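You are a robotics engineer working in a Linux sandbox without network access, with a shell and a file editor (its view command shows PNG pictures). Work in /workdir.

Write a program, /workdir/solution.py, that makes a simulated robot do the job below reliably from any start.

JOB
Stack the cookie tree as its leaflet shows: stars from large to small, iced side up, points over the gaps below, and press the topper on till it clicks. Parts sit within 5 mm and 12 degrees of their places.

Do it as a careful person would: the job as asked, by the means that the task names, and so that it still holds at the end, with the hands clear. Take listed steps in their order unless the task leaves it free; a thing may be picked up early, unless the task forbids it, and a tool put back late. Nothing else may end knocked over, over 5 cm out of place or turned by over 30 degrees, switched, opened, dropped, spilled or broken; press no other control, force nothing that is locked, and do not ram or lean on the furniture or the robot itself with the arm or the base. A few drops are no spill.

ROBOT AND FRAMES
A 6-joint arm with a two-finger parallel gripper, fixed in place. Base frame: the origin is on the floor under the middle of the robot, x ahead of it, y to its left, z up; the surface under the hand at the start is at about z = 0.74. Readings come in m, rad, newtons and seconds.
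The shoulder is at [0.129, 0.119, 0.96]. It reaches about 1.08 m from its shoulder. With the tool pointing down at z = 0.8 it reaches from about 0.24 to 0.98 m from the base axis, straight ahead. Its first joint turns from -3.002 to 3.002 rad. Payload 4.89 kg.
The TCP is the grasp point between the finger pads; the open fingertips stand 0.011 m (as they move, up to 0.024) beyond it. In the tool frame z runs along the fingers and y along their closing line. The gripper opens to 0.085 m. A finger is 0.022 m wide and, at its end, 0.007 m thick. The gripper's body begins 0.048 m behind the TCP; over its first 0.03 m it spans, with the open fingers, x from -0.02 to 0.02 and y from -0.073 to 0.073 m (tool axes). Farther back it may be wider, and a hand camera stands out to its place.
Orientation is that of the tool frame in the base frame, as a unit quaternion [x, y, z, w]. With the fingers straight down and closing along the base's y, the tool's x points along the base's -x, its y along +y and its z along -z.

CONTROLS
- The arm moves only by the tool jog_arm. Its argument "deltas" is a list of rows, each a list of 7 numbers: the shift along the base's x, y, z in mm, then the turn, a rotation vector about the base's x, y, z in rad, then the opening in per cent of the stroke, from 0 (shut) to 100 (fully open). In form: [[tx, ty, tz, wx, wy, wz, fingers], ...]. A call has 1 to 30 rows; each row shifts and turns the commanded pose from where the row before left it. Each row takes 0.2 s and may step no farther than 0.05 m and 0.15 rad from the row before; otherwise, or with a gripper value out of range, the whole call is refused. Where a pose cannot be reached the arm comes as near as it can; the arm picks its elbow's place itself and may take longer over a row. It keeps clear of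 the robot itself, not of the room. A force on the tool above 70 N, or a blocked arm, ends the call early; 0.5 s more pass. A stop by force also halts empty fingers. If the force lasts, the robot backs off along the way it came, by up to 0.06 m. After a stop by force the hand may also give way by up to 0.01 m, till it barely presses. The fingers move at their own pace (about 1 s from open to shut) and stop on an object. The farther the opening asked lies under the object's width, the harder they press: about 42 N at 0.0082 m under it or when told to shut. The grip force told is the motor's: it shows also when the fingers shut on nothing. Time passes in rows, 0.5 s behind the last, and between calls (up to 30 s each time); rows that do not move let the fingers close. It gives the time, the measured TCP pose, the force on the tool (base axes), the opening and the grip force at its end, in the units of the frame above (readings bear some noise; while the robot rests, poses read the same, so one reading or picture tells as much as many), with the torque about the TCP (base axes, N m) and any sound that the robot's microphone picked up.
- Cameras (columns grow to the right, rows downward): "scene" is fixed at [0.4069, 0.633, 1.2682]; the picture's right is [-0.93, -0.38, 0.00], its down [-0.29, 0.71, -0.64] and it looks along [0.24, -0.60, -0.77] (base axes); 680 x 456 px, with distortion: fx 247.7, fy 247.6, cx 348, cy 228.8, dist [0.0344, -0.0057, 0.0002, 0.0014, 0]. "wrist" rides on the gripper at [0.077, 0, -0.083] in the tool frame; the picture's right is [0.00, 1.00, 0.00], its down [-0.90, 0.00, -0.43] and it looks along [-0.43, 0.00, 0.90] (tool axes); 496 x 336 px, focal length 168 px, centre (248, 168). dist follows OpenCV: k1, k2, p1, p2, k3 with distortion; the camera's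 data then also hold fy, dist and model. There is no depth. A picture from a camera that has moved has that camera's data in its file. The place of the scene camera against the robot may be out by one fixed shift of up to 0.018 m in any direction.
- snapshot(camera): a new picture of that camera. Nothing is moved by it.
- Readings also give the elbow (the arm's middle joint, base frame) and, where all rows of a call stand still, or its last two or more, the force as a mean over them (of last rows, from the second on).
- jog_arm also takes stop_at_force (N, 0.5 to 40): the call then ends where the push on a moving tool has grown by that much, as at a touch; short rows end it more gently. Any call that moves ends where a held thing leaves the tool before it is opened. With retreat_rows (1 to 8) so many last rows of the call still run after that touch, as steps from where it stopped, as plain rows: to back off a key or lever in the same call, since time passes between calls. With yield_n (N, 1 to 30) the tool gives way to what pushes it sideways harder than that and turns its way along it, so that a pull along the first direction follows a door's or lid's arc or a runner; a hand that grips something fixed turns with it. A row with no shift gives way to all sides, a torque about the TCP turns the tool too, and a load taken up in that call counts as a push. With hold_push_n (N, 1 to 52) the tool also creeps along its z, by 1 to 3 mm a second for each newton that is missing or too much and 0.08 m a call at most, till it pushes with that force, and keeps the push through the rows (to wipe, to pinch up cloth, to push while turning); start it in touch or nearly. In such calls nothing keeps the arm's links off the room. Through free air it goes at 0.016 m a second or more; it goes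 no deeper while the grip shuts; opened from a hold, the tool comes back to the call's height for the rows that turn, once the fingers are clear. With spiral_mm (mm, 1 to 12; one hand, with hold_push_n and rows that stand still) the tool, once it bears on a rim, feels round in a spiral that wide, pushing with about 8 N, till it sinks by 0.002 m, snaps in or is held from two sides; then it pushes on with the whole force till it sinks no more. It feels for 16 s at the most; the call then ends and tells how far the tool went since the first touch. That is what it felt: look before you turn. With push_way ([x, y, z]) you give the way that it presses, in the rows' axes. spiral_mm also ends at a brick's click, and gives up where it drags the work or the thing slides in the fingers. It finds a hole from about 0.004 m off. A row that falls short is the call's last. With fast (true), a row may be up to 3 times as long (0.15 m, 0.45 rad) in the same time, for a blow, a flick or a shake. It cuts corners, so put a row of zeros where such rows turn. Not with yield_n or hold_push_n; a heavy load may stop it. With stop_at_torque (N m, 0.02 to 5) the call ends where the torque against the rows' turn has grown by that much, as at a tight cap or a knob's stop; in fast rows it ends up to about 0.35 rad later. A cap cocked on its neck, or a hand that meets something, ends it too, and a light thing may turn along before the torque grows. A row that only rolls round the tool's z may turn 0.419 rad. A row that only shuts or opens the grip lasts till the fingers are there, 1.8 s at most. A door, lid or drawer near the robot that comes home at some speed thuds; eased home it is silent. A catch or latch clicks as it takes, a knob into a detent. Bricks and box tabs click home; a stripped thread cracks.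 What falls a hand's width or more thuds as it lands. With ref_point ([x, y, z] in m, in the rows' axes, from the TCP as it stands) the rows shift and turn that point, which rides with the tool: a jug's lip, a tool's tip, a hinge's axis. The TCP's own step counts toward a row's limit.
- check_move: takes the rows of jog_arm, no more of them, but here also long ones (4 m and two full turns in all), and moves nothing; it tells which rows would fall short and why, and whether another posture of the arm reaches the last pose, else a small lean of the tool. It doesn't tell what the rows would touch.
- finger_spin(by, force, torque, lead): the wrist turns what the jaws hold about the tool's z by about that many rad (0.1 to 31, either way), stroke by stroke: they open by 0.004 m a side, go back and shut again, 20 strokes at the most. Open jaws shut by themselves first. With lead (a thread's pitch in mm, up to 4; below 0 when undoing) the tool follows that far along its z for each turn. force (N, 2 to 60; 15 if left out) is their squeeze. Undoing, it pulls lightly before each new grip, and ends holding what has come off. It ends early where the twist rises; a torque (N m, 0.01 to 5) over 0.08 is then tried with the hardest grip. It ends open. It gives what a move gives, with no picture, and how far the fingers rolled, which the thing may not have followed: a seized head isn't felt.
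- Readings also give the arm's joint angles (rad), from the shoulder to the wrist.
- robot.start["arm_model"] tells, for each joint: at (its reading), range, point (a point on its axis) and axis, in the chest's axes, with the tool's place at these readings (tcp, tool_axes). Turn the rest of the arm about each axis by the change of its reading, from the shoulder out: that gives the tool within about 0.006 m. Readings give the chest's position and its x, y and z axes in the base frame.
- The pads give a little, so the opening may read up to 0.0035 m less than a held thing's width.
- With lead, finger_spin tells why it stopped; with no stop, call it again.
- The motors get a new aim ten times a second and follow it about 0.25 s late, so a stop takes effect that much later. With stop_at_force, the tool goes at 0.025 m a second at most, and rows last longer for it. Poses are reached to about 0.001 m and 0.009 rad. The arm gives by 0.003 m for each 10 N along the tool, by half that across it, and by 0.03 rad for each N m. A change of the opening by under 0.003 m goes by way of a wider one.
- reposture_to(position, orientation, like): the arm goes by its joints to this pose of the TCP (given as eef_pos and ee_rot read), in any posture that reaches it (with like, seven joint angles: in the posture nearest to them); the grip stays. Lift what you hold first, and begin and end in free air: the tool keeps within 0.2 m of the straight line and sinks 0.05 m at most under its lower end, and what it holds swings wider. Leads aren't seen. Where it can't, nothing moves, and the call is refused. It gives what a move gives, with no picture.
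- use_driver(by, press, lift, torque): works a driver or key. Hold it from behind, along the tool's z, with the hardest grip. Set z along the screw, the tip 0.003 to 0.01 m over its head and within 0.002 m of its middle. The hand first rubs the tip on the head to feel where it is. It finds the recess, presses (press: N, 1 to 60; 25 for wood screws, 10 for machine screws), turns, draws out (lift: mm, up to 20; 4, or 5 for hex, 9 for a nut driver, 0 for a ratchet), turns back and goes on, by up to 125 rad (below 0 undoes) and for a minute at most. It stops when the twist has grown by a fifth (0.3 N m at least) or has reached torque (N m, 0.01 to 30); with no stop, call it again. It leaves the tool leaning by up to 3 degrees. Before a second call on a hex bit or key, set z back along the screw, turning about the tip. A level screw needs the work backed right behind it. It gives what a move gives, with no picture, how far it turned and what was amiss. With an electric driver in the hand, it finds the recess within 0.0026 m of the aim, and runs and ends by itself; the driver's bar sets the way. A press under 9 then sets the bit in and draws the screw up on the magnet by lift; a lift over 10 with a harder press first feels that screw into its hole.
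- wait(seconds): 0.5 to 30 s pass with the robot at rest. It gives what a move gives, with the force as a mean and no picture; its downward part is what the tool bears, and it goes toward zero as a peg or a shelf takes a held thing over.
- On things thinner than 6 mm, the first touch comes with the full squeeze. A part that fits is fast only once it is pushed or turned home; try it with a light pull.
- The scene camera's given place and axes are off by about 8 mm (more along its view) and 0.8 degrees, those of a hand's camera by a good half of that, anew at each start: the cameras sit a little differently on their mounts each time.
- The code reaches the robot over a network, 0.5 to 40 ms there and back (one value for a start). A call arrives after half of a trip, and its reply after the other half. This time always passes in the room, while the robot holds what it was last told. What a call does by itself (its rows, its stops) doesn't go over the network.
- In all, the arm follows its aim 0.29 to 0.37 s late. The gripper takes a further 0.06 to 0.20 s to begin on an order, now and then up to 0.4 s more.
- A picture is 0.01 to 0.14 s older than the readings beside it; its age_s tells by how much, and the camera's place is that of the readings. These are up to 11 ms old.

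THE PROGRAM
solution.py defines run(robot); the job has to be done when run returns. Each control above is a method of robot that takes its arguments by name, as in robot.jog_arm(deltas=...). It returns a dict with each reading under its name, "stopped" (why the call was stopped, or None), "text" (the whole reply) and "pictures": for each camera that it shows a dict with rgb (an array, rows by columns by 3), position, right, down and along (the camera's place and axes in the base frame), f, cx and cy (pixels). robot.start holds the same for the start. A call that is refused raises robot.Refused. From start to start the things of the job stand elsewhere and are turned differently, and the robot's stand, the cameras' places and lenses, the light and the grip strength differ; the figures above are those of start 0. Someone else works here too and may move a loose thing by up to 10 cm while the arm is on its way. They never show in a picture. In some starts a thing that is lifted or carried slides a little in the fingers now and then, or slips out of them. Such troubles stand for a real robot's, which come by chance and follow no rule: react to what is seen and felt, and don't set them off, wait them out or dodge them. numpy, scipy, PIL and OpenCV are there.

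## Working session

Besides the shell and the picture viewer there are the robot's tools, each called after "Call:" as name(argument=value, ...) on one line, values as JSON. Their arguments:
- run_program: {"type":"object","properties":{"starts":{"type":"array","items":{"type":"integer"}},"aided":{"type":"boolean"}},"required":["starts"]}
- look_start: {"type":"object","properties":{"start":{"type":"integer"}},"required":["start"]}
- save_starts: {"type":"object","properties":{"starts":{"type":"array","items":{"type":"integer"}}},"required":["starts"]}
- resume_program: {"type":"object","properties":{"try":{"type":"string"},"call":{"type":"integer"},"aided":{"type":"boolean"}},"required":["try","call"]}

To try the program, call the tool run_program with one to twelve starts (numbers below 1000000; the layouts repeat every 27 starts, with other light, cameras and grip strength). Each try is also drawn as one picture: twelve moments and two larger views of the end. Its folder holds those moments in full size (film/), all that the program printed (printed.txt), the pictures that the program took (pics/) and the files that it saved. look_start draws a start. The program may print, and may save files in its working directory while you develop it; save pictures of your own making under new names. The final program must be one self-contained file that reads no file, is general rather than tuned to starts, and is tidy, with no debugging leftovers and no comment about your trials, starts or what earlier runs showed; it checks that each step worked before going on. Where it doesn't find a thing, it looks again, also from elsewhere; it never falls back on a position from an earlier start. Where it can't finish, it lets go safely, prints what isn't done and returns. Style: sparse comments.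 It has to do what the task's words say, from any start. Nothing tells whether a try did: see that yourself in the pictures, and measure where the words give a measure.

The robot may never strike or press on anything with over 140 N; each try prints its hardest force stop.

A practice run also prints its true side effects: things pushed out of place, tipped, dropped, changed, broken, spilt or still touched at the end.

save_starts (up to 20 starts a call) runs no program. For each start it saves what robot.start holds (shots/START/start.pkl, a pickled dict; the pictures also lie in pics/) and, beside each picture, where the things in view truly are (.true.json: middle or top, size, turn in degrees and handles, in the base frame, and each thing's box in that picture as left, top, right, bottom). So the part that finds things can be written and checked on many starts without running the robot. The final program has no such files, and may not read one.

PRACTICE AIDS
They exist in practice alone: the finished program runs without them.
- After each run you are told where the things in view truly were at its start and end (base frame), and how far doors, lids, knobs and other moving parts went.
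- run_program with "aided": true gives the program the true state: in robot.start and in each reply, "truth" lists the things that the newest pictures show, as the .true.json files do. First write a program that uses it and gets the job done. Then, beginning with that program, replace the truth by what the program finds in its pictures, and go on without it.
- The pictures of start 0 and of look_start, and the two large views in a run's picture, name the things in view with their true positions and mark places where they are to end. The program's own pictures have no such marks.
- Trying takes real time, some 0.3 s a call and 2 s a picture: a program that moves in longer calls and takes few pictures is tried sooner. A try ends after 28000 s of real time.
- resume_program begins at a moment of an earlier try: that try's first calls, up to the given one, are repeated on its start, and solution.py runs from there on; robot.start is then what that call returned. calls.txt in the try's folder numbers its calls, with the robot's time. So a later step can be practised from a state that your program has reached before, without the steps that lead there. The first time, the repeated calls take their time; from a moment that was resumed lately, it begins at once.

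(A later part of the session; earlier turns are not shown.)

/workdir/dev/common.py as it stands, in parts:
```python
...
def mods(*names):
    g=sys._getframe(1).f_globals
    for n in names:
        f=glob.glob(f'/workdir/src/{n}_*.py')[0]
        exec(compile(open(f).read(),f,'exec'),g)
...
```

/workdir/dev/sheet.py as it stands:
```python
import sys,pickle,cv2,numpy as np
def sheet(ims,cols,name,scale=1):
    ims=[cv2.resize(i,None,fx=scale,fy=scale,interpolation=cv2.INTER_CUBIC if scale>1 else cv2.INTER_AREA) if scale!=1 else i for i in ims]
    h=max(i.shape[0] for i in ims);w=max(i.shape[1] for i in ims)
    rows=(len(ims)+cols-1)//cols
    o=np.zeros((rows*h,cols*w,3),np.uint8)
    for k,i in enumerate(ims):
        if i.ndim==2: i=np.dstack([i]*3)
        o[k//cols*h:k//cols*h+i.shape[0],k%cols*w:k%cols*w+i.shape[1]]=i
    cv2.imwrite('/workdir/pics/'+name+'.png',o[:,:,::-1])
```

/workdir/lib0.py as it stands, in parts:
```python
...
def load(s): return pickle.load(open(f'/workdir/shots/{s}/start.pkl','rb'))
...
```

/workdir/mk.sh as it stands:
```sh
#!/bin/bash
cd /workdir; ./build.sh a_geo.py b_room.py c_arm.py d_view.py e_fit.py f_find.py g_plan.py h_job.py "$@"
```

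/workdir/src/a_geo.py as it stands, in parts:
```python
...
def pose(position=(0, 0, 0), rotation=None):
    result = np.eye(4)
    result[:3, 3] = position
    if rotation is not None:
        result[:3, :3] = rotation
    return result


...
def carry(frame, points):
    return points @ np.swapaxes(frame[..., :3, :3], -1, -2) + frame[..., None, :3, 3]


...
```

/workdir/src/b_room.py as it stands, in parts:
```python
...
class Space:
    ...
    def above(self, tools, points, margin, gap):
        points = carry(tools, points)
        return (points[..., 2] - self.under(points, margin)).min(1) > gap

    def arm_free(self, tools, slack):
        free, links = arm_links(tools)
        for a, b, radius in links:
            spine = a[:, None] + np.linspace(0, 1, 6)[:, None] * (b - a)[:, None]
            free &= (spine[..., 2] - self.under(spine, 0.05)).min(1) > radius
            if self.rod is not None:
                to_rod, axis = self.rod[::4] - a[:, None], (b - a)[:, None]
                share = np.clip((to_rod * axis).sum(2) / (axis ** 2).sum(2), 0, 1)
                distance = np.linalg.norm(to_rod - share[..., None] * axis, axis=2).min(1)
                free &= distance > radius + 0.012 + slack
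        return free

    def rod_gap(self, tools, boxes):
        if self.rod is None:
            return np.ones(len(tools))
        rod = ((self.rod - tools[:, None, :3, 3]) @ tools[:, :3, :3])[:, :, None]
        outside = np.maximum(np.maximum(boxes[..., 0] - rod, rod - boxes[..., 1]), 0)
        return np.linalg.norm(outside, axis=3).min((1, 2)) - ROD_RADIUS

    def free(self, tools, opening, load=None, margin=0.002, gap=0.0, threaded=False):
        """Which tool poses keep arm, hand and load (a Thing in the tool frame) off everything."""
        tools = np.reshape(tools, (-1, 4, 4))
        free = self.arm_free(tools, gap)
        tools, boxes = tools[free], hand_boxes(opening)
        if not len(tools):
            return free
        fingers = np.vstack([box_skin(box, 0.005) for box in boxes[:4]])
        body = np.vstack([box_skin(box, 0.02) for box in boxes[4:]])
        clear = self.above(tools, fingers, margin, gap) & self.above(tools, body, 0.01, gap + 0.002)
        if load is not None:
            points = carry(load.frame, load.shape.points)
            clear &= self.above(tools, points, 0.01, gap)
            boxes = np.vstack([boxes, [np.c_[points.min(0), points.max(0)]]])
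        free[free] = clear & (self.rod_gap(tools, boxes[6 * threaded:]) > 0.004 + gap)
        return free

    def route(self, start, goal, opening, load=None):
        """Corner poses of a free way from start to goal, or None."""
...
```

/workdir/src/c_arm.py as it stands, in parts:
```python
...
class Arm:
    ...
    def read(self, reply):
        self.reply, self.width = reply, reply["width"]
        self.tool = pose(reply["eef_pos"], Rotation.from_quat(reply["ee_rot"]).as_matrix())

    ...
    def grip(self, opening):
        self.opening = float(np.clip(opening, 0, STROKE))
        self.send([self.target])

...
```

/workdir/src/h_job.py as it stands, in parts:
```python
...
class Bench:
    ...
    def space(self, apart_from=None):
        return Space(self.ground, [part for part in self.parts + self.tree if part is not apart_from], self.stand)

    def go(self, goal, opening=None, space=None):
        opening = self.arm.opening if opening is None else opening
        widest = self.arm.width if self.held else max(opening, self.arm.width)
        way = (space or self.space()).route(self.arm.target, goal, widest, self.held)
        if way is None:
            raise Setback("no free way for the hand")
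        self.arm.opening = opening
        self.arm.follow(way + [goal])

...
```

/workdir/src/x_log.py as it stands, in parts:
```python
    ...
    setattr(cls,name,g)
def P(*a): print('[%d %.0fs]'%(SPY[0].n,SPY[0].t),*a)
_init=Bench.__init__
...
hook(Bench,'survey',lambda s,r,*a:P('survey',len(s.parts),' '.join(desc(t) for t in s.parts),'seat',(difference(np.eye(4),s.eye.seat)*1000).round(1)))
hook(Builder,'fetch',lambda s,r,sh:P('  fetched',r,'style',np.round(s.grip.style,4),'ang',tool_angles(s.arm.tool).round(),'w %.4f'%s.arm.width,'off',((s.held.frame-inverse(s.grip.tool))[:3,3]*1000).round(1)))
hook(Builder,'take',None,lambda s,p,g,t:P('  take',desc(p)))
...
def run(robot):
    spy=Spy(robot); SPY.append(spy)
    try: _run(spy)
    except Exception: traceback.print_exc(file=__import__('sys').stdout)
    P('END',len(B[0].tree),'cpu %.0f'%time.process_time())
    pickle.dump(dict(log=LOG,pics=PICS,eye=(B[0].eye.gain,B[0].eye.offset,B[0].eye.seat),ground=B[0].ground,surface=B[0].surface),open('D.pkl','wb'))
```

Call:
run_program(starts=[0], aided=true)

```text
start 0: the program ran to its end; ended at 310 s after 158 calls; force stops 0; side effects: none; picture: runs/010_start0/film.png
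truly, at the start (base frame, m): tree stand middle [0.688, 0.242, 0.849], turned 73.0 degrees; fondant ring middle [0.538, 0.403, 0.745], turned -68.0 degrees; star cookie middle [0.89, 0.529, 0.754], turned -176.0 degrees; fondant ring middle [0.82, 0.215, 0.745], turned -80.0 degrees; star cookie middle [0.915, -0.162, 0.754], turned -141.0 degrees; fondant ring middle [0.664, 0.678, 0.745], turned -15.0 degrees; star cookie middle [0.892, 0.108, 0.752], turned -18.0 degrees; fondant ring middle [0.664, 0.618, 0.753], turned 112.0 degrees; star cookie middle [0.884, 0.412, 0.754], turned -14.0 degrees; fondant ring middle [0.586, 0.44, 0.745], turned 71.0 degrees; star cookie middle [0.784, -0.124, 0.754], turned 8.0 degrees; fondant ring middle [0.767, -0.046, 0.753], turned 57.0 degrees; star cookie middle [0.563, 0.529, 0.746], turned 22.0 degrees; fondant ring middle [0.612, -0.05, 0.745], turned 66.0 degrees; star cookie middle [0.731, 0.685, 0.746], turned 17.0 degrees; fondant ring middle [0.587, -0.14, 0.745], turned 144.0 degrees
truly, at the end (base frame, m): tree stand middle [0.688, 0.242, 0.849], turned 73.0 degrees; fondant ring middle [0.538, 0.403, 0.745], turned -68.0 degrees; star cookie middle [0.501, 0.281, 0.746], turned -120.0 degrees; fondant ring middle [0.82, 0.215, 0.745], turned -80.0 degrees; star cookie middle [0.915, -0.162, 0.754], turned -141.0 degrees; fondant ring middle [0.688, 0.242, 0.767], turned -45.0 degrees; star cookie middle [0.892, 0.108, 0.752], turned -18.0 degrees; fondant ring middle [0.664, 0.618, 0.753], turned 112.0 degrees; star cookie middle [0.884, 0.412, 0.754], turned -14.0 degrees; fondant ring middle [0.586, 0.44, 0.745], turned 71.0 degrees; star cookie middle [0.784, -0.124, 0.754], turned 8.0 degrees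; fondant ring middle [0.767, -0.046, 0.753], turned 57.0 degrees; star cookie middle [0.563, 0.529, 0.746], turned 22.0 degrees; fondant ring middle [0.612, -0.05, 0.745], turned 66.0 degrees; star cookie middle [0.731, 0.685, 0.746], turned 17.0 degrees; fondant ring middle [0.587, -0.14, 0.745], turned 144.0 degrees
4,0.7391 l1) seat [-0.2  5.1  0.5  2.1  5.1  0.5]
[24 41s] ADD 0 ring
[29 63s]   take r(0.664,0.678,0.7403 l1)
[34 71s]   fetched True style [3.4e+01 2.4e-02 1.0e-03] ang [ 44. -35.  -1.] w 0.0237 off [-0.5  0.  -0.3]
[38 78s]   stand True [0.6874 0.2413]
[44 94s]   let go at r(0.688,0.242,0.7621 l0) F [0.5, 1.1, 2.5] ang [ 15. -34.  -0.]
[47 97s]   inspect ('r(0.687,0.242,0.7624 l0)', 'dyaw -1.2', 'dz 1.4')
[47 97s] ADD 1 114 mm star
[52 109s]   take 114s(0.890,0.529,0.7485 l0)
[57 117s]   fetched True style [2.70e+01 6.12e-02 1.00e-03] ang [-25. -27.  -0.] w 0.0608 off [0.5 0.  0.7]
Trying again: no free way for the hand
[62 130s]   let go at 114s(0.502,0.280,0.7415 l0) F [0.1, 0.2, 0.0] ang [ 30. -27.   0.]
[64 133s]   aside 114s(0.502,0.280,0.7400 l0)
[69 142s]   take 114s(0.502,0.280,0.7408 l0)
[77 153s]   fetched True style [2.00e+01 6.12e-02 1.00e-03] ang [ 30. -20.  -0.] w 0.0607 off [-0.3  0.   0.9]
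Trying again: no free way for the hand
[82 167s]   let go at 114s(0.501,0.280,0.7425 l0) F [-0.4, 0.9, 0.0] ang [ 30. -20.  -0.]
[84 170s]   aside 114s(0.502,0.280,0.7400 l0)
[89 179s]   take 114s(0.502,0.280,0.7406 l0)
[95 188s]   fetched True style [2.00e+01 6.12e-02 1.00e-03] ang [ 30. -20.  -0.] w 0.0608 off [0.7 0.  0. ]
Trying again: no free way for the hand
[100 202s]   let go at 114s(0.501,0.281,0.7438 l0) F [0.0, 0.0, -0.6] ang [ 30. -20.  -0.]
[102 204s]   aside 114s(0.502,0.280,0.7400 l0)
[107 214s]   take 114s(0.503,0.281,0.7407 l0)
[113 223s]   fetched True style [2.00e+01 6.12e-02 1.00e-03] ang [ 31. -20.  -0.] w 0.0607 off [0.3 0.  1.5]
Trying again: no free way for the hand
[118 236s]   let go at 114s(0.501,0.281,0.7442 l0) F [1.0, -0.4, -0.5] ang [ 30. -20.   0.]
[120 239s]   aside 114s(0.502,0.280,0.7400 l0)
[125 249s]   take 114s(0.501,0.281,0.7407 l0)
[132 258s]   fetched True style [2.00e+01 6.12e-02 1.00e-03] ang [ 30. -20.   0.] w 0.0608 off [-0.1  0.   0.2]
Trying again: no free way for the hand
[137 272s]   let go at 114s(0.501,0.281,0.7442 l0) F [-0.6, -0.4, -0.8] ang [ 30. -20.   0.]
[139 275s]   aside 114s(0.502,0.280,0.7400 l0)
[144 284s]   take 114s(0.502,0.281,0.7406 l0)
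[151 294s]   fetched True style [2.00e+01 6.12e-02 1.00e-03] ang [ 30. -20.   0.] w 0.0608 off [0.5 0.  0. ]
Trying again: no free way for the hand
[156 307s]   let go at 114s(0.502,0.281,0.7447 l0) F [0.4, 0.5, -0.2] ang [ 30. -20.  -0.]
[158 310s]   aside 114s(0.502,0.280,0.7400 l0)
Not done: the 114 mm star could not be put on.
[158 310s] END 1 cpu 27
```

```bash
cd /workdir && cat > dev/t9.py <<'E'
from common import *
mods('a'); G=globals()
D=pickle.load(open('runs/010_start0/D.pkl','rb'))
c=np.array([0.4479, -0.0695, 1.0244])
for n,k,o in D['log']:
    c=c+np.sum([r[:3] for r in k['deltas']],0)/1000
    if 28<n<104: print(n,len(k['deltas']),k.get('stop_at_force',''),((o['eef_pos']-c)*1000).round(1).tolist(),'Fz',o['contact_force'][2],end=' | ')
E
python3 dev/t9.py
```

```text
29 5  [-0.6, -0.5, 0.7] Fz 0.7 | 30 5 6 [-0.3, 0.8, 1.0] Fz 0.5 | 31 1  [-0.3, 0.3, 0.5] Fz -1.4 | 32 3 6 [-0.3, 0.2, 0.0] Fz -0.6 | 33 1  [-0.3, 0.1, 0.1] Fz -0.2 | 34 4  [0.1, 0.4, 1.2] Fz -0.3 | 35 17  [-0.1, -0.6, -0.6] Fz -0.3 | 37 14  [-0.7, 0.3, 0.1] Fz -0.2 | 39 4  [-1.1, -0.1, 0.2] Fz -0.7 | 40 1  [-1.1, 0.2, 0.2] Fz 0.0 | 41 13 3 [-0.8, 0.1, 1.0] Fz -0.5 | 42 30 6 [-0.6, 0.1, 0.9] Fz -0.4 | 43 8 6 [-0.4, 0.2, 1.6] Fz 0.3 | 44 5 3 [-0.5, 0.5, 2.6] Fz 2.5 | 45 1  [-0.6, 0.3, 1.8] Fz -0.5 | 46 5  [-1.5, -0.0, 1.5] Fz -0.3 | 48 25  [-0.0, -1.1, 1.2] Fz 0.1 | 50 15  [-1.0, 0.4, 1.1] Fz 0.5 | 52 4  [-0.7, -0.0, 1.4] Fz -0.8 | 53 5 6 [-0.7, -0.1, 1.6] Fz 0.2 | 54 1  [-0.3, 0.2, 1.2] Fz 0.1 | 55 3 6 [-0.2, 0.2, 1.6] Fz -0.1 | 56 1  [-0.3, 0.3, 1.8] Fz 0.1 | 57 4  [-1.2, 0.4, 1.4] Fz -0.6 | 58 18  [-1.1, -0.0, 1.4] Fz -0.5 | 60 19  [-1.1, -0.3, 1.8] Fz 0.0 | 61 4 5 [-0.2, 0.2, 1.0] Fz 0.3 | 62 5 3 [0.0, 0.3, 1.6] Fz 0.0 | 63 1  [0.0, 0.3, 1.6] Fz -0.2 | 64 4  [-0.4, 0.1, 1.7] Fz -1.2 | 65 15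  [-0.7, 0.1, 1.8] Fz -0.3 | 67 14  [-0.6, 0.6, 1.8] Fz 0.0 | 69 4  [-0.3, 0.4, 1.1] Fz -0.1 | 70 5 6 [-0.7, 0.2, 1.7] Fz 0.2 | 71 1  [-1.1, 0.4, 1.8] Fz -0.4 | 72 1  [-0.2, 0.1, 1.1] Fz 0.8 | 73 1  [0.2, -0.1, 1.9] Fz 0.3 | 74 1  [-0.6, 0.1, 2.2] Fz 0.6 | 75 3 6 [-0.8, 0.4, 2.3] Fz -0.3 | 76 1  [-0.8, 0.3, 2.5] Fz 2.2 | 77 4  [-0.6, 0.3, 3.2] Fz -0.7 | 78 20  [-1.3, -1.1, 1.7] Fz -0.8 | 80 18  [-0.4, 0.9, 1.7] Fz -0.1 | 81 4 5 [-0.6, -0.2, 2.2] Fz 0.4 | 82 5 3 [-0.5, 0.3, 2.4] Fz 0.0 | 83 1  [-0.6, 0.3, 2.4] Fz -0.1 | 84 4  [-0.1, 0.3, 2.6] Fz 0.8 | 85 14  [-0.4, 0.6, 2.6] Fz 0.1 | 87 14  [0.5, -0.0, 2.7] Fz -0.2 | 89 4  [-0.5, 0.2, 3.0] Fz 0.8 | 90 5 6 [-0.3, 0.3, 3.1] Fz 0.3 | 91 1  [-0.7, 0.3, 3.3] Fz 1.0 | 92 1  [-1.0, 0.5, 3.0] Fz 0.8 | 93 3 6 [-0.5, -0.2, 3.0] Fz 0.2 | 94 1  [0.4, -0.1, 3.1] Fz 0.0 | 95 4  [-0.4, -0.2, 2.5] Fz -0.6 | 96 20  [-0.8, 0.9, 3.5] Fz -0.7 | 98 18  [1.0, -0.5, 3.3] Fz 0.3 | 99 4 5 [0.2, -0.4, 3.4] Fz -0.1 | 100 5 3 [-0.5, 0.5, 3.8] Fz -0.6 | 101 1  [0.1, -0.4, 3.7] Fz 0.8 | 102 4  [-0.2, 0.4, 3.0] Fz -0.4 | 103 14  [0.3, 0.2, 3.1] Fz 0.2 | 
```

```bash
cd /workdir && python3 - <<'E'
s=open('src/b_room.py').read()
a=s.index("        if load is not None:"); b=s.index("        return free\n\n    def route")
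s=s[:a]+'''        clear &= self.rod_gap(tools, boxes[6 * threaded:]) > 0.004 + gap
        if load is not None:
            clear &= self.above(tools, carry(load.frame, load.shape.points), 0.01, gap)
            extent = np.c_[load.shape.points.min(0), load.shape.points.max(0)]
            clear &= self.rod_gap(tools @ load.frame, extent[None]) > 0.004 + gap
        free[free] = clear
'''+s[b:]
open('src/b_room.py','w').write(s)
s=open('src/h_job.py').read()
s=s.replace('''        way = (space or self.space()).route(''','''        self.arm.target = pose(self.arm.tool[:3, 3], self.arm.target[:3, :3])
        way = (space or self.space()).route(''')
open('src/h_job.py','w').write(s)
s=open('src/x_log.py').read()
s=s.replace("np.round(s.grip.style,4)","'%d %.0f %.0f'%(s.grip.style[0],s.grip.style[1]*1000,s.grip.style[2]*1000)")
s=s.replace("def P(*a): print('[%d %.0fs]'%(SPY[0].n,SPY[0].t),*a)","OUT=[]\ndef print(*a): OUT.append(' '.join(map(str,a)))\ndef P(*a): print('[%d %.0fs]'%(SPY[0].n,SPY[0].t),*a)")
s=s.replace("traceback.print_exc(file=__import__('sys').stdout)","print(traceback.format_exc())")
s+='''    open('log.txt','w').write('\\n'.join(OUT)+'\\n')
    __import__('builtins').print('\\n'.join([l[:200] for l in OUT if l.startswith(('Try','Not','Trace'))][-8:]+OUT[-1:]))
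'''
open('src/x_log.py','w').write(s)
E
./mk.sh x_log.py
```

```text
(no output)
```

Call:
run_program(starts=[0], aided=true)

```text
start 0: the program ran to its end; ended at 695 s after 375 calls; force stops 0; side effects: none; picture: runs/011_start0/film.png
truly, at the start (base frame, m): tree stand middle [0.688, 0.242, 0.849], turned 73.0 degrees; fondant ring middle [0.538, 0.403, 0.745], turned -68.0 degrees; star cookie middle [0.89, 0.529, 0.754], turned -176.0 degrees; fondant ring middle [0.82, 0.215, 0.745], turned -80.0 degrees; star cookie middle [0.915, -0.162, 0.754], turned -141.0 degrees; fondant ring middle [0.664, 0.678, 0.745], turned -15.0 degrees; star cookie middle [0.892, 0.108, 0.752], turned -18.0 degrees; fondant ring middle [0.664, 0.618, 0.753], turned 112.0 degrees; star cookie middle [0.884, 0.412, 0.754], turned -14.0 degrees; fondant ring middle [0.586, 0.44, 0.745], turned 71.0 degrees; star cookie middle [0.784, -0.124, 0.754], turned 8.0 degrees; fondant ring middle [0.767, -0.046, 0.753], turned 57.0 degrees; star cookie middle [0.563, 0.529, 0.746], turned 22.0 degrees; fondant ring middle [0.612, -0.05, 0.745], turned 66.0 degrees; star cookie middle [0.731, 0.685, 0.746], turned 17.0 degrees; fondant ring middle [0.587, -0.14, 0.745], turned 144.0 degrees
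truly, at the end (base frame, m): tree stand middle [0.688, 0.242, 0.849], turned 73.0 degrees; star cookie middle [0.688, 0.241, 0.779], turned -150.0 degrees; fondant ring middle [0.82, 0.215, 0.745], turned -80.0 degrees; star cookie middle [0.689, 0.242, 0.802], turned -120.0 degrees; star cookie middle [0.689, 0.242, 0.824], turned -30.0 degrees; star cookie middle [0.688, 0.242, 0.847], turned -60.0 degrees; star cookie middle [0.688, 0.242, 0.87], turned 30.0 degrees; star cookie middle [0.689, 0.242, 0.893], turned 0.0 degrees; fondant ring middle [0.688, 0.242, 0.904], turned 84.0 degrees; star cookie middle [0.689, 0.242, 0.916], turned -30.0 degrees; star cookie middle [0.898, 0.217, 0.746], turned -66.0 degrees; sugar topper middle [0.605, 0.026, 0.763], turned 68.0 degrees; cookie tree leaflet middle [1.079, 0.24, 0.873], turned -90.0 degrees; pastry board middle [0.815, -0.039, 0.744], turned -91.0 degrees; pastry board middle [0.804, 0.487, 0.744], turned -90.0 degrees
Trying again: no free way for the hand
Trying again: no free way for the hand
Trying again: no free way for the hand
Trying again: no free way for the hand
Trying again: no free way for the hand
Trying again: no free way for the hand
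Not done: the ring could not be put on.
[375 694s] END 14 cpu 45
```

```bash
cd /workdir; cut -c1-170 runs/011_start0/log.txt | tail -n +2
```

```text
[24 41s] ADD 0 ring
[29 64s]   take r(0.665,0.618,0.7481 l1)
[35 73s]   fetched True style 34 24 1 ang [ 51. -35.   0.] w 0.0223 off [-0.1  0.  -0.1]
[39 80s]   stand True [0.6874 0.2415]
   [45] ['stopped in row 5: touch'] F[0.6, -0.6, 0.7] w0.0223 z0.7898
   [47] ['stopped in row 5: touch'] F[1.0, -0.7, 1.3] w0.0223 z0.7897
[47 99s]   let go at r(0.687,0.242,0.7624 l0) F [1.0, -0.7, 1.3] ang [ 15. -34.   0.]
[50 102s]   inspect ('r(0.688,0.241,0.7624 l0)', 'dyaw -0.1', 'dz 1.4')
[50 102s] ADD 1 114 mm star
[55 114s]   take 114s(0.890,0.529,0.7486 l0)
[59 121s]   fetched True style 27 61 1 ang [-25. -27.  -0.] w 0.0609 off [0.  0.  0.4]
[63 128s]   stand True [0.6878 0.2415]
   [69] ['stopped in row 3: touch'] F[0.1, 0.6, 0.1] w0.0609 z0.7978
[71 146s]   let go at 114s(0.687,0.241,0.7741 l0) F [1.1, 0.5, 0.4] ang [ -0. -27.   0.]
[74 149s]   inspect ('114s(0.687,0.241,0.7736 l0)', 'dyaw -0.3', 'dz 1.6')
[74 149s] ADD 2 ring
[79 161s]   take r(0.587,-0.139,0.7401 l1)
[87 172s]   fetched True style 34 24 1 ang [ -9. -35.   1.] w 0.0220 off [-0.1  0.   0.3]
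[91 180s]   stand True [0.6875 0.2416]
[96 194s]   let go at r(0.687,0.242,0.7853 l1) F [-0.2, 0.2, 2.2] ang [ 15. -34.  -0.]
[99 196s]   inspect ('r(0.688,0.242,0.7850 l0)', 'dyaw -0.3', 'dz 1.0')
[99 196s] ADD 3 104 mm star
[104 208s]   take 104s(0.915,-0.162,0.7484 l0)
[108 215s]   fetched True style 20 56 1 ang [  9. -20.  -0.] w 0.0560 off [0.3 0.  0.5]
[112 223s]   stand True [0.6882 0.242 ]
[118 237s]   let go at 104s(0.689,0.242,0.7964 l0) F [0.4, -0.2, 1.4] ang [ 30. -20.  -0.]
[121 240s]   inspect ('104s(0.688,0.241,0.7969 l0)', 'dyaw -0.2', 'dz 1.9')
[121 240s] ADD 4 ring
[126 251s]   take r(0.538,0.403,0.7402 l0)
[130 258s]   fetched True style 34 24 1 ang [ 47. -34.  -0.] w 0.0225 off [ 0.3  0.  -0. ]
[134 266s]   stand True [0.6877 0.2416]
[142 283s]   let go at r(0.688,0.242,0.8077 l0) F [-1.0, 0.6, 0.7] ang [ 15. -34.  -0.]
[145 286s]   inspect ('r(0.688,0.242,0.8076 l0)', 'dyaw -0.9', 'dz 0.6')
[145 286s] ADD 5 94 mm star
[150 297s]   take 94s(0.891,0.107,0.7469 l8)
[158 308s]   fetched True style 20 51 1 ang [ 15. -19.  -8.] w 0.0509 off [0.2 0.  0.7]
[162 315s]   stand True [0.6878 0.2418]
   [168] ['stopped in row 4: touch'] F[0.4, 0.1, 0.0] w0.0509 z0.8448
   [170] ['stopped in row 4: touch'] F[0.6, -0.3, 0.6] w0.0509 z0.8451
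[170 332s]   let go at 94s(0.688,0.242,0.8194 l0) F [0.6, -0.3, 0.6] ang [ -1. -20.   0.]
[173 334s]   inspect ('94s(0.688,0.242,0.8197 l0)', 'dyaw 0.2', 'dz 1.7')
[173 334s] ADD 6 ring
[178 348s]   take r(0.586,0.440,0.7398 l1)
[183 356s]   fetched True style 34 24 1 ang [ 40. -35.  -1.] w 0.0231 off [ 0.1  0.  -0.5]
[187 363s]   stand True [0.6874 0.2415]
[191 375s]   let go at r(0.688,0.241,0.8304 l1) F [0.9, 1.1, 2.5] ang [ 15. -34.  -1.]
[194 378s]   inspect ('r(0.687,0.242,0.8305 l0)', 'dyaw 1.8', 'dz 0.5')
[194 378s] ADD 7 84 mm star
[199 389s]   take 84s(0.883,0.412,0.7488 l0)
[203 396s]   fetched True style 20 46 1 ang [ 76. -20.  -0.] w 0.0459 off [0.3 0.  0.7]
[207 405s]   stand True [0.6885 0.2422]
   [211] ['stopped in row 9: touch'] F[-0.3, -0.5, -0.1] w0.0459 z0.9838
[215 420s]   let go at 84s(0.687,0.242,0.8420 l0) F [0.1, -0.6, 2.4] ang [ 30. -20.  -0.]
[218 423s]   inspect ('84s(0.688,0.242,0.8416 l0)', 'dyaw -0.1', 'dz 0.6')
[218 423s] ADD 8 ring
[223 435s]   take r(0.664,0.678,0.7400 l1)
[229 444s]   fetched True style 27 24 1 ang [ 55. -27.  -1.] w 0.0222 off [-0.   0.  -0.2]
[233 451s]   stand True [0.6876 0.2415]
[237 462s]   let go at r(0.687,0.241,0.8533 l0) F [0.1, 0.4, 2.1] ang [ 15. -27.  -0.]
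[240 465s]   inspect ('r(0.688,0.242,0.8528 l0)', 'dyaw 0.8', 'dz -0.2')
[240 465s] ADD 9 74 mm star
[245 476s]   take 74s(0.784,-0.124,0.7483 l0)
[250 484s]   fetched True style 34 74 1 ang [-22. -34.  -0.] w 0.0735 off [-0.2  0.   0.4]
[254 494s]   stand True [0.6877 0.2417]
[259 505s]   let go at 74s(0.687,0.242,0.8648 l1) F [-0.8, -0.5, 2.0] ang [  0. -34.  -1.]
[262 508s]   inspect ('74s(0.688,0.241,0.8644 l0)', 'dyaw 0.1', 'dz 0.4')
[262 508s] ADD 10 ring
[267 519s]   take r(0.767,-0.046,0.7479 l0)
[273 528s]   fetched True style 27 24 1 ang [ -5. -27.  -1.] w 0.0228 off [0.2 0.  0.2]
[277 537s]   stand True [0.6877 0.2417]
[285 550s]   let go at r(0.688,0.242,0.8762 l0) F [0.1, -0.7, -0.3] ang [ 15. -27.  -1.]
[288 553s]   inspect ('r(0.688,0.241,0.8758 l0)', 'dyaw -1.7', 'dz -0.2')
[288 553s] ADD 11 64 mm star
[293 563s]   take 64s(0.562,0.529,0.7403 l0)
[297 570s]   fetched True style 34 64 1 ang [ 52. -34.  -1.] w 0.0635 off [ 0.3  0.  -0.5]
[301 580s]   stand True [0.688  0.2418]
   [309] ['stopped in row 3: touch'] F[-0.1, -0.4, 0.7] w0.0635 z0.9141
   [311] ['stopped in row 5: touch'] F[0.3, 0.1, 0.4] w0.0635 z0.9139
[311 595s]   let go at 64s(0.688,0.241,0.8914 l0) F [0.3, 0.1, 0.4] ang [ 30. -34.  -0.]
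[314 598s]   inspect ('64s(0.689,0.242,0.8873 l0)', 'dyaw -0.2', 'dz 0.3')
[314 598s] ADD 12 ring
[319 610s]   take r(0.612,-0.050,0.7402 l1)
[327 621s]   fetched True style 20 24 1 ang [  6. -21.   1.] w 0.0228 off [-0.   0.   0.7]
[331 627s]   stand True [0.688  0.2416]
[335 636s]   let go at r(0.688,0.242,0.8993 l0) F [-0.4, -0.9, 0.2] ang [ 15. -20.   0.]
[338 639s]   inspect ('r(0.688,0.242,0.8990 l0)', 'dyaw 2.6', 'dz 0.0')
[338 639s] ADD 13 54 mm star
[343 650s]   take 54s(0.731,0.685,0.7405 l0)
[349 659s]   fetched True style 20 54 1 ang [ 47. -20.   0.] w 0.0536 off [-0.3  0.   0.3]
[353 666s]   stand True [0.6884 0.2421]
   [358] ['stopped in row 4: touch'] F[0.6, 0.4, 1.0] w0.0536 z0.9389
   [360] ['stopped in row 6: touch'] F[0.2, -0.6, 0.6] w0.0536 z0.9387
[360 678s]   let go at 54s(0.689,0.242,0.9140 l0) F [0.2, -0.6, 0.6] ang [ -0. -20.   0.]
[363 681s]   inspect ('54s(0.688,0.242,0.9103 l0)', 'dyaw -0.1', 'dz 0.3')
[363 681s] ADD 14 ring
Trying again: no free way for the hand
Trying again: no free way for the hand
Trying again: no free way for the hand
Trying again: no free way for the hand
Trying again: no free way for the hand
Trying again: no free way for the hand
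Not done: the ring could not be put on.
[375 694s] END 14 cpu 45
```

```bash
cd /workdir && cat mk.sh && wc -l src/* && cat src/a_geo.py src/b_room.py src/c_arm.py
```

```text
#!/bin/bash
cd /workdir; ./build.sh a_geo.py b_room.py c_arm.py d_view.py e_fit.py f_find.py g_plan.py h_job.py "$@"
  251 src/a_geo.py
  124 src/b_room.py
   66 src/c_arm.py
   90 src/d_view.py
  131 src/e_fit.py
  188 src/f_find.py
   83 src/g_plan.py
  348 src/h_job.py
   40 src/x_collect.py
   58 src/x_log.py
 1379 total
"""Stack the cookie tree: a ring and a star in turn, large to small, then the topper."""
import copy
import itertools

import cv2
import numpy as np
from scipy.spatial.transform import Rotation

TABLE = 0.74
BOARD_THICK = 0.008
BASE_RADIUS, BASE_THICK = 0.075, 0.021
ROD_RADIUS, ROD_TOP = 0.0042, 0.2193
RING_RADIUS, RING_THICK, HOLE_RADIUS = 0.012, 0.011, 0.005
STAR_RADII = [0.057 - 0.005 * k for k in range(8)]
STAR_THICK, STAR_TIP = 0.012, 0.0024
SOCKET_RADIUS, SOCKET_HEIGHT = 0.0102, 0.017
PLATE_RADIUS, PLATE_THICK, TOPPER_HEIGHT = 0.017, 0.0086, 0.0463

STROKE = 0.0853
PAD = 0.011
SHOULDER = np.array([0.06, 0.0, 0.96])
UP = np.array([0.0, 0.0, 1.0])
DOWN = np.diag([-1.0, 1.0, -1.0])


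class Setback(Exception):
    """A step went wrong and may be tried again."""


class GiveUp(Exception):
    """The job cannot be finished."""


# ---------------------------------------------------------------- poses

def pose(position=(0, 0, 0), rotation=None):
    result = np.eye(4)
    result[:3, 3] = position
    if rotation is not None:
        result[:3, :3] = rotation
    return result


def spin(axis, degrees):
    return Rotation.from_euler(axis, degrees, degrees=True).as_matrix()


def aim(heading, tilt):
    """Tool axes with the fingers leaning towards heading and the camera behind them."""
    return spin("ZY", [heading, -tilt]) @ DOWN


def twist(six):
    return pose(six[:3], Rotation.from_rotvec(six[3:]).as_matrix())


def shifted(frame, shift):
    return pose(frame[:3, 3] + shift, frame[:3, :3])


def inverse(frame):
    return pose(-frame[:3, :3].T @ frame[:3, 3], frame[:3, :3].T)


def carry(frame, points):
    return points @ np.swapaxes(frame[..., :3, :3], -1, -2) + frame[..., None, :3, 3]


def unit(vectors):
    return vectors / (np.linalg.norm(vectors, axis=-1, keepdims=True) + 1e-12)


def wrap(degrees, period=360.0):
    return (degrees + period / 2) % period - period / 2


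def level(heading):
    return np.array([np.cos(np.radians(heading)), np.sin(np.radians(heading)), 0.0])


def yaw_of(frame):
    return np.degrees(np.arctan2(frame[1, 0], frame[0, 0]))


def lean_of(frame):
    return np.degrees(np.arccos(np.clip(frame[2, 2], -1, 1)))


def bearing(point):
    return np.degrees(np.arctan2(point[1], point[0] - SHOULDER[0]))


def apart(a, b):
    return np.linalg.norm((a[:3, 3] - b[:3, 3])[:2])


def tool_angles(frame):
    angles = Rotation.from_matrix(frame[:3, :3] @ DOWN).as_euler("ZYX", degrees=True)
    outward = bearing(frame[:3, 3])
    angles[0] = outward + wrap(angles[0] - outward)
    return angles


def line(start, end, step, turn=7.0, ease=False):
    """Tool poses from start (left out) to end; the wrist never turns through its limit."""
    a, b = tool_angles(start), tool_angles(end)
    length = max(np.linalg.norm(end[:3, 3] - start[:3, 3]) / step, np.abs(b - a).sum() / turn)
    count = int(length * (1.3 if ease else 1.0)) + 1
    share = np.arange(1, count + 1)[:, None] / count
    if ease:
        share = 0.4 * share + 0.6 * share ** 2 * (3 - 2 * share)
    poses = np.tile(np.eye(4), (count, 1, 1))
    poses[:, :3, :3] = spin("ZYX", a + share * (b - a)) @ DOWN
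    poses[:, :3, 3] = start[:3, 3] + share * (end[:3, 3] - start[:3, 3])
    return poses


# ---------------------------------------------------------------- shapes

def circle(radius, z, count=32):
    angle = np.arange(count) * 2 * np.pi / count
    return np.c_[radius * np.cos(angle), radius * np.sin(angle), np.full(count, z)]


def prism(outline, shift):
    return np.vstack([outline, outline + shift])


def corners(box):
    return np.array(list(itertools.product(*box)))


def star_outline(radius, valley, tip, points=6):
    half = np.pi / points
    point = np.array([[valley * np.cos(half), -valley * np.sin(half), 0],
                      [radius, -tip, 0], [radius, tip, 0]])
    return np.vstack([point @ spin("z", k * 360 / points).T for k in range(points)])


def star_pieces(outline, shift):
    points = [np.roll(outline, -k, axis=0)[:4] for k in range(0, len(outline), 3)]
    return [prism(flat, shift) for flat in points + [outline[::3]]]


class Shape:
    """Convex pieces and closed surface lines, each with the kind of edge it shows."""

    def __init__(self, kind, radius, height, pieces, lines=()):
        self.kind, self.radius, self.height = kind, radius, height
        self.pieces, self.lines = pieces, lines
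        self.points = np.vstack([piece for piece, _ in pieces])


def star_shape(radius):
    outline = star_outline(radius - 0.0004, max(0.46 * radius, 0.014), STAR_TIP)
    pieces = [(piece, "warm") for piece in star_pieces(outline, STAR_THICK * UP)]
    icing = 0.837 * outline + (STAR_THICK + 0.0002) * UP
    return Shape("star", radius, STAR_THICK, pieces, [(icing, "icing"), (circle(HOLE_RADIUS, STAR_THICK, 16), "hole")])


def ring_shape():
    rim = circle(RING_RADIUS, 0)
    lines = [(rim + RING_THICK * UP, "any"), (circle(HOLE_RADIUS, RING_THICK - 0.0015, 16), "hole")]
    return Shape("ring", RING_RADIUS, RING_THICK, [(prism(rim, RING_THICK * UP), "any")], lines)


def topper_shape():
    socket = prism(circle(SOCKET_RADIUS, 0), SOCKET_HEIGHT * UP)
    outline = star_outline(PLATE_RADIUS, 0.0088, 0.0003, 5) @ spin("y", -90).T
    outline += [PLATE_THICK / -2, 0, TOPPER_HEIGHT - PLATE_RADIUS]
    pieces = [socket] + star_pieces(outline, [PLATE_THICK, 0, 0])
    return Shape("topper", PLATE_RADIUS, TOPPER_HEIGHT, [(piece, "warm") for piece in pieces])


def stand_shape(covered=0.0):
    """The stand, with its rod hidden up to the given height over the base."""
    rod = np.vstack([circle(ROD_RADIUS, BASE_THICK + covered), circle(ROD_RADIUS, ROD_TOP - 0.0015),
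                     circle(0.0025, ROD_TOP)])
    return Shape("stand", BASE_RADIUS, ROD_TOP, [(rod, "warm")], [(circle(BASE_RADIUS, BASE_THICK, 64), "any")])


STARS = [star_shape(radius) for radius in STAR_RADII]
RING, TOPPER, STAND = ring_shape(), topper_shape(), stand_shape()


class Thing:
    """A shape whose frame stands in the middle of its underside."""

    def __init__(self, shape, frame):
        self.shape, self.frame = shape, frame

    @property
    def middle(self):
        return self.frame[:3, 3] + self.frame[:3, 2] * self.shape.height / 2


def fingertip(opening):
    """How far the fingertips stand beyond the TCP; they swing on an arc."""
    return np.sqrt(0.05706 ** 2 - (opening / 2 - 0.0052) ** 2) - 0.0323


def hand_boxes(opening):
    """Boxes in the tool frame; the first four are the fingers."""
    tip, y = fingertip(opening), opening / 2
    finger = [((-PAD, PAD), (y, y + 0.0075), (tip - 0.037, tip)),
              ((-PAD, PAD), (y, y + 0.014), (tip - 0.037, tip - 0.008))]
    knuckle = [((-0.02, 0.02), (y - 0.004, y + 0.031), (-0.07, tip - 0.033))]
    body = [((-0.02, 0.02), (-0.04, 0.04), (-0.09, -0.048)),
            ((-0.02, 0.02), (-0.068, 0.068), (-0.115, -0.065)),
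            ((-0.039, 0.039), (-0.039, 0.039), (-0.2, -0.092)),
            ((-0.057, -0.03), (-0.023, 0.023), (-0.125, -0.095)),
            ((0.062, 0.104), (-0.018, 0.018), (-0.122, -0.086)),
            ((0.035, 0.07), (-0.01, 0.01), (-0.135, -0.105))]

    def both(boxes):
        return boxes + [(xs, (-ys[1], -ys[0]), zs) for xs, ys, zs in boxes]

    return np.array(both(finger) + both(knuckle) + body)


def box_skin(box, spacing):
    axes = [np.linspace(low, high, int((high - low) / spacing) + 2) for low, high in box]
    grid = np.stack(np.meshgrid(*axes), -1).reshape(-1, 3)
    return grid[((grid == box[:, 0]) | (grid == box[:, 1])).any(1)]


def arm_links(tools):
    """Whether each tool pose is in easy reach, and the links as (end, end, radius)."""
    along = tools[:, :3, 2]
    wrist = tools[:, :3, 3] - 0.242 * along
    offset = wrist - SHOULDER
    span = np.hypot(offset[:, 0], offset[:, 1])
    swing = np.arctan2(offset[:, 1], offset[:, 0]) - np.arcsin(0.134 / np.maximum(span, 0.14))
    out = np.c_[np.cos(swing), np.sin(swing), 0 * swing]
    side = np.cross(UP, out)
    back = np.cross(side, along)
    knee = wrist + 0.1 * unit(back)
    ahead, rise = ((knee - SHOULDER) * out).sum(1), knee[:, 2] - SHOULDER[2]
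    stretch = np.hypot(ahead, rise)
    slope = np.arctan2(rise, ahead) + np.arccos(
        np.clip((0.425 ** 2 - 0.392 ** 2 + stretch ** 2) / (0.85 * stretch), -1, 1))
    elbow = SHOULDER + 0.425 * (out * np.cos(slope)[:, None] + UP * np.sin(slope)[:, None])
    roll = (tools[:, :3, 1] * side).sum(1)
    easy = ((stretch < 0.811) & (ahead > 0.16) & (span > 0.27) & (roll > -0.96)
            & (np.linalg.norm(back, axis=1) > 0.4))
    links = [(SHOULDER + 0.138 * side, elbow + 0.138 * side, 0.06),
             (elbow, elbow + 0.14 * side, 0.065),
             (elbow + 0.007 * side, knee - 0.127 * side, 0.06),
             (knee - 0.147 * side, knee, 0.056), (knee, wrist, 0.056)]
    return easy, links


# ---------------------------------------------------------------- free space

CELL = 0.002
GRID_X, GRID_Y = np.arange(0.1, 1.3, CELL), np.arange(-0.8, 1.0, CELL)
GRID = np.stack(np.meshgrid(GRID_X, GRID_Y, indexing="ij"), -1)


def cell_of(points):
    index = np.rint((points[..., :2] - GRID[0, 0]) / CELL).astype(int)
    return np.clip(index[..., 0], 0, len(GRID_X) - 1), np.clip(index[..., 1], 0, len(GRID_Y) - 1)


def disc(radius):
    reach = int(round(radius / CELL))
    return cv2.getStructuringElement(cv2.MORPH_ELLIPSE, (2 * reach + 1,) * 2)


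def paint(image, points, value):
    """Fill the outline of a convex piece into a map of the table."""
    cells = (points[:, 1::-1] - GRID[0, 0, ::-1]) / CELL
    cv2.fillConvexPoly(image, cv2.convexHull(np.rint(cells * 16).astype(np.int32)), value, shift=4)


class Space:
    """A height map of what stands on the table, and the rod."""

    def __init__(self, ground, things=(), stand=None):
        height = ground.copy()
        pieces = [carry(thing.frame, piece) for thing in things for piece, _ in thing.shape.pieces]
        self.rod = None
        if stand is not None:
            pieces.append(carry(stand.frame, STAND.lines[0][0]))
            self.rod = stand.frame[:3, 3] + np.linspace(BASE_THICK, ROD_TOP, 41)[:, None] * UP
        layer = np.zeros_like(height)
        for piece in sorted(pieces, key=lambda piece: piece[:, 2].max()):
            paint(layer, piece, float(piece[:, 2].max()))
        self.height = np.maximum(height, layer)
        self.grown = {}

    def under(self, points, margin):
        if margin not in self.grown:
            kernel = disc(margin) if margin < 0.02 else np.ones(disc(margin).shape, np.uint8)
            self.grown[margin] = cv2.dilate(self.height, kernel)
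        return self.grown[margin][cell_of(points)]

    def above(self, tools, points, margin, gap):
        points = carry(tools, points)
        return (points[..., 2] - self.under(points, margin)).min(1) > gap

    def arm_free(self, tools, slack):
        free, links = arm_links(tools)
        for a, b, radius in links:
            spine = a[:, None] + np.linspace(0, 1, 6)[:, None] * (b - a)[:, None]
            free &= (spine[..., 2] - self.under(spine, 0.05)).min(1) > radius
            if self.rod is not None:
                to_rod, axis = self.rod[::4] - a[:, None], (b - a)[:, None]
                share = np.clip((to_rod * axis).sum(2) / (axis ** 2).sum(2), 0, 1)
                distance = np.linalg.norm(to_rod - share[..., None] * axis, axis=2).min(1)
                free &= distance > radius + 0.012 + slack
        return free

    def rod_gap(self, tools, boxes):
        if self.rod is None:
            return np.ones(len(tools))
        rod = ((self.rod - tools[:, None, :3, 3]) @ tools[:, :3, :3])[:, :, None]
        outside = np.maximum(np.maximum(boxes[..., 0] - rod, rod - boxes[..., 1]), 0)
        return np.linalg.norm(outside, axis=3).min((1, 2)) - ROD_RADIUS

    def free(self, tools, opening, load=None, margin=0.002, gap=0.0, threaded=False):
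        """Which tool poses keep arm, hand and load (a Thing in the tool frame) off everything."""
        tools = np.reshape(tools, (-1, 4, 4))
        free = self.arm_free(tools, gap)
        tools, boxes = tools[free], hand_boxes(opening)
        if not len(tools):
            return free
        fingers = np.vstack([box_skin(box, 0.005) for box in boxes[:4]])
        body = np.vstack([box_skin(box, 0.02) for box in boxes[4:]])
        clear = self.above(tools, fingers, margin, gap) & self.above(tools, body, 0.01, gap + 0.002)
        clear &= self.rod_gap(tools, boxes[6 * threaded:]) > 0.004 + gap
        if load is not None:
            clear &= self.above(tools, carry(load.frame, load.shape.points), 0.01, gap)
            extent = np.c_[load.shape.points.min(0), load.shape.points.max(0)]
            clear &= self.rod_gap(tools @ load.frame, extent[None]) > 0.004 + gap
        free[free] = clear
        return free

    def route(self, start, goal, opening, load=None):
        """Corner poses of a free way from start to goal, or None."""
        def passable(a, b):
            poses = line(a, b, 0.01, 4.0)
            from_ends = np.min([np.linalg.norm(poses[:, :3, 3] - end[:3, 3], axis=1)
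                                for end in (start, goal)], axis=0)
            far = from_ends > 0.04
            leaving = np.linalg.norm(poses[:, :3, 3] - start[:3, 3], axis=1) < 0.04
            near = ~far & ~(leaving & hemmed_in & (b[2, 3] > a[2, 3] + 0.02))
            return (self.free(poses[far], opening, load, 0.01, 0.01).all()
                    and self.free(poses[near], opening, load, 0.004, 0.001).all())

        def exits(end):
            inward = -level(bearing(end[:3, 3]))
            upright = aim(tool_angles(end)[0], 15)
            for height in (end[2, 3] + 0.04, 0.9, 1.02, 1.08):
                for pull, rotation in itertools.product((0, 0.06, 0.15, -0.06), (end[:3, :3], upright)):
                    if height >= end[2, 3]:
                        yield pose(end[:3, 3] + (height - end[2, 3]) * UP + pull * inward, rotation)

        def length(way):
            return sum(np.linalg.norm(b[:3, 3] - a[:3, 3]) + 0.03 for a, b in zip(way, way[1:]))

        hemmed_in = not self.free(start, opening, load, 0.004, 0.001)[0]
        if passable(start, goal):
            return [goal]
        firsts = [start] + [p for p in exits(start) if passable(start, p)]
        lasts = [goal] + [p for p in exits(goal) if passable(p, goal)]
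        ways = sorted(([start, a, b, goal] for a in firsts for b in lasts), key=length)
        hub = pose((0.55, 0.15, 1.06), aim(10, 10))
        for middle in ([], [hub]):
            for _, a, b, _ in ways[:: 1 + len(ways) // 150]:
                way = [a] + middle + [b]
                if all(passable(p, q) for p, q in zip(way, way[1:])):
                    return [p for p in way if p is not start and p is not goal] + [goal]
        return None



# ---------------------------------------------------------------- motion

class Arm:
    """Moves the tool by absolute poses: target is where it is told to be, tool where it is."""

    def __init__(self, robot):
        self.robot = robot
        self.read(robot.start)
        self.target, self.opening = self.tool, STROKE
        self.clicked = False

    def read(self, reply):
        self.reply, self.width = reply, reply["width"]
        self.tool = pose(reply["eef_pos"], Rotation.from_quat(reply["ee_rot"]).as_matrix())

    def send(self, poses, **options):
        """Go through these poses; tells if a touch that was asked for ended the move."""
        for first in range(0, len(poses), 30):
            rows = []
            for step in poses[first:first + 30]:
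                turn = Rotation.from_matrix(step[:3, :3] @ self.target[:3, :3].T).as_rotvec()
                shift = 1000 * (step[:3, 3] - self.target[:3, 3])
                rows.append([float(v) for v in (*shift, *turn, min(100, 100 * self.opening / STROKE))])
                self.target = step
            self.read(self.robot.jog_arm(deltas=rows, **options))
            self.clicked |= "click" in self.reply["text"].lower()
            stopped = self.reply["stopped"]
            if stopped:
                self.target = self.tool
                if "as was asked" not in stopped:
                    raise Setback(stopped)
                return True
        return False

    def follow(self, way, step=0.045):
        ends = [self.target] + list(way)
        self.send([p for a, b in zip(ends, ends[1:]) for p in (*line(a, b, step, ease=True), b)])

    def move_by(self, shift):
        self.follow([shifted(self.target, shift)], 0.02)

    def lower(self, depth, step, force):
        """Go down by this much; tells if the tool met something. A touch counts once it repeats."""
        goal, touch = shifted(self.target, -depth * UP), np.inf
        for _ in range(5):
            if not self.send(line(self.target, goal, step), stop_at_force=force):
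                return False
            if abs(self.tool[2, 3] - touch) < 0.001:
                break
            touch, step = self.tool[2, 3], min(step, 0.002)
            self.move_by(0.002 * UP)
        return True

    def grip(self, opening):
        self.opening = float(np.clip(opening, 0, STROKE))
        self.send([self.target])

    def settle(self, goal):
        """The joints stick a little: nudge until the readings agree with the goal."""
        for _ in range(4):
            error = goal[:3, 3] - self.tool[:3, 3]
            if np.linalg.norm(error) < 0.0006:
                break
            self.send([shifted(self.target, 0.7 * error)])
```

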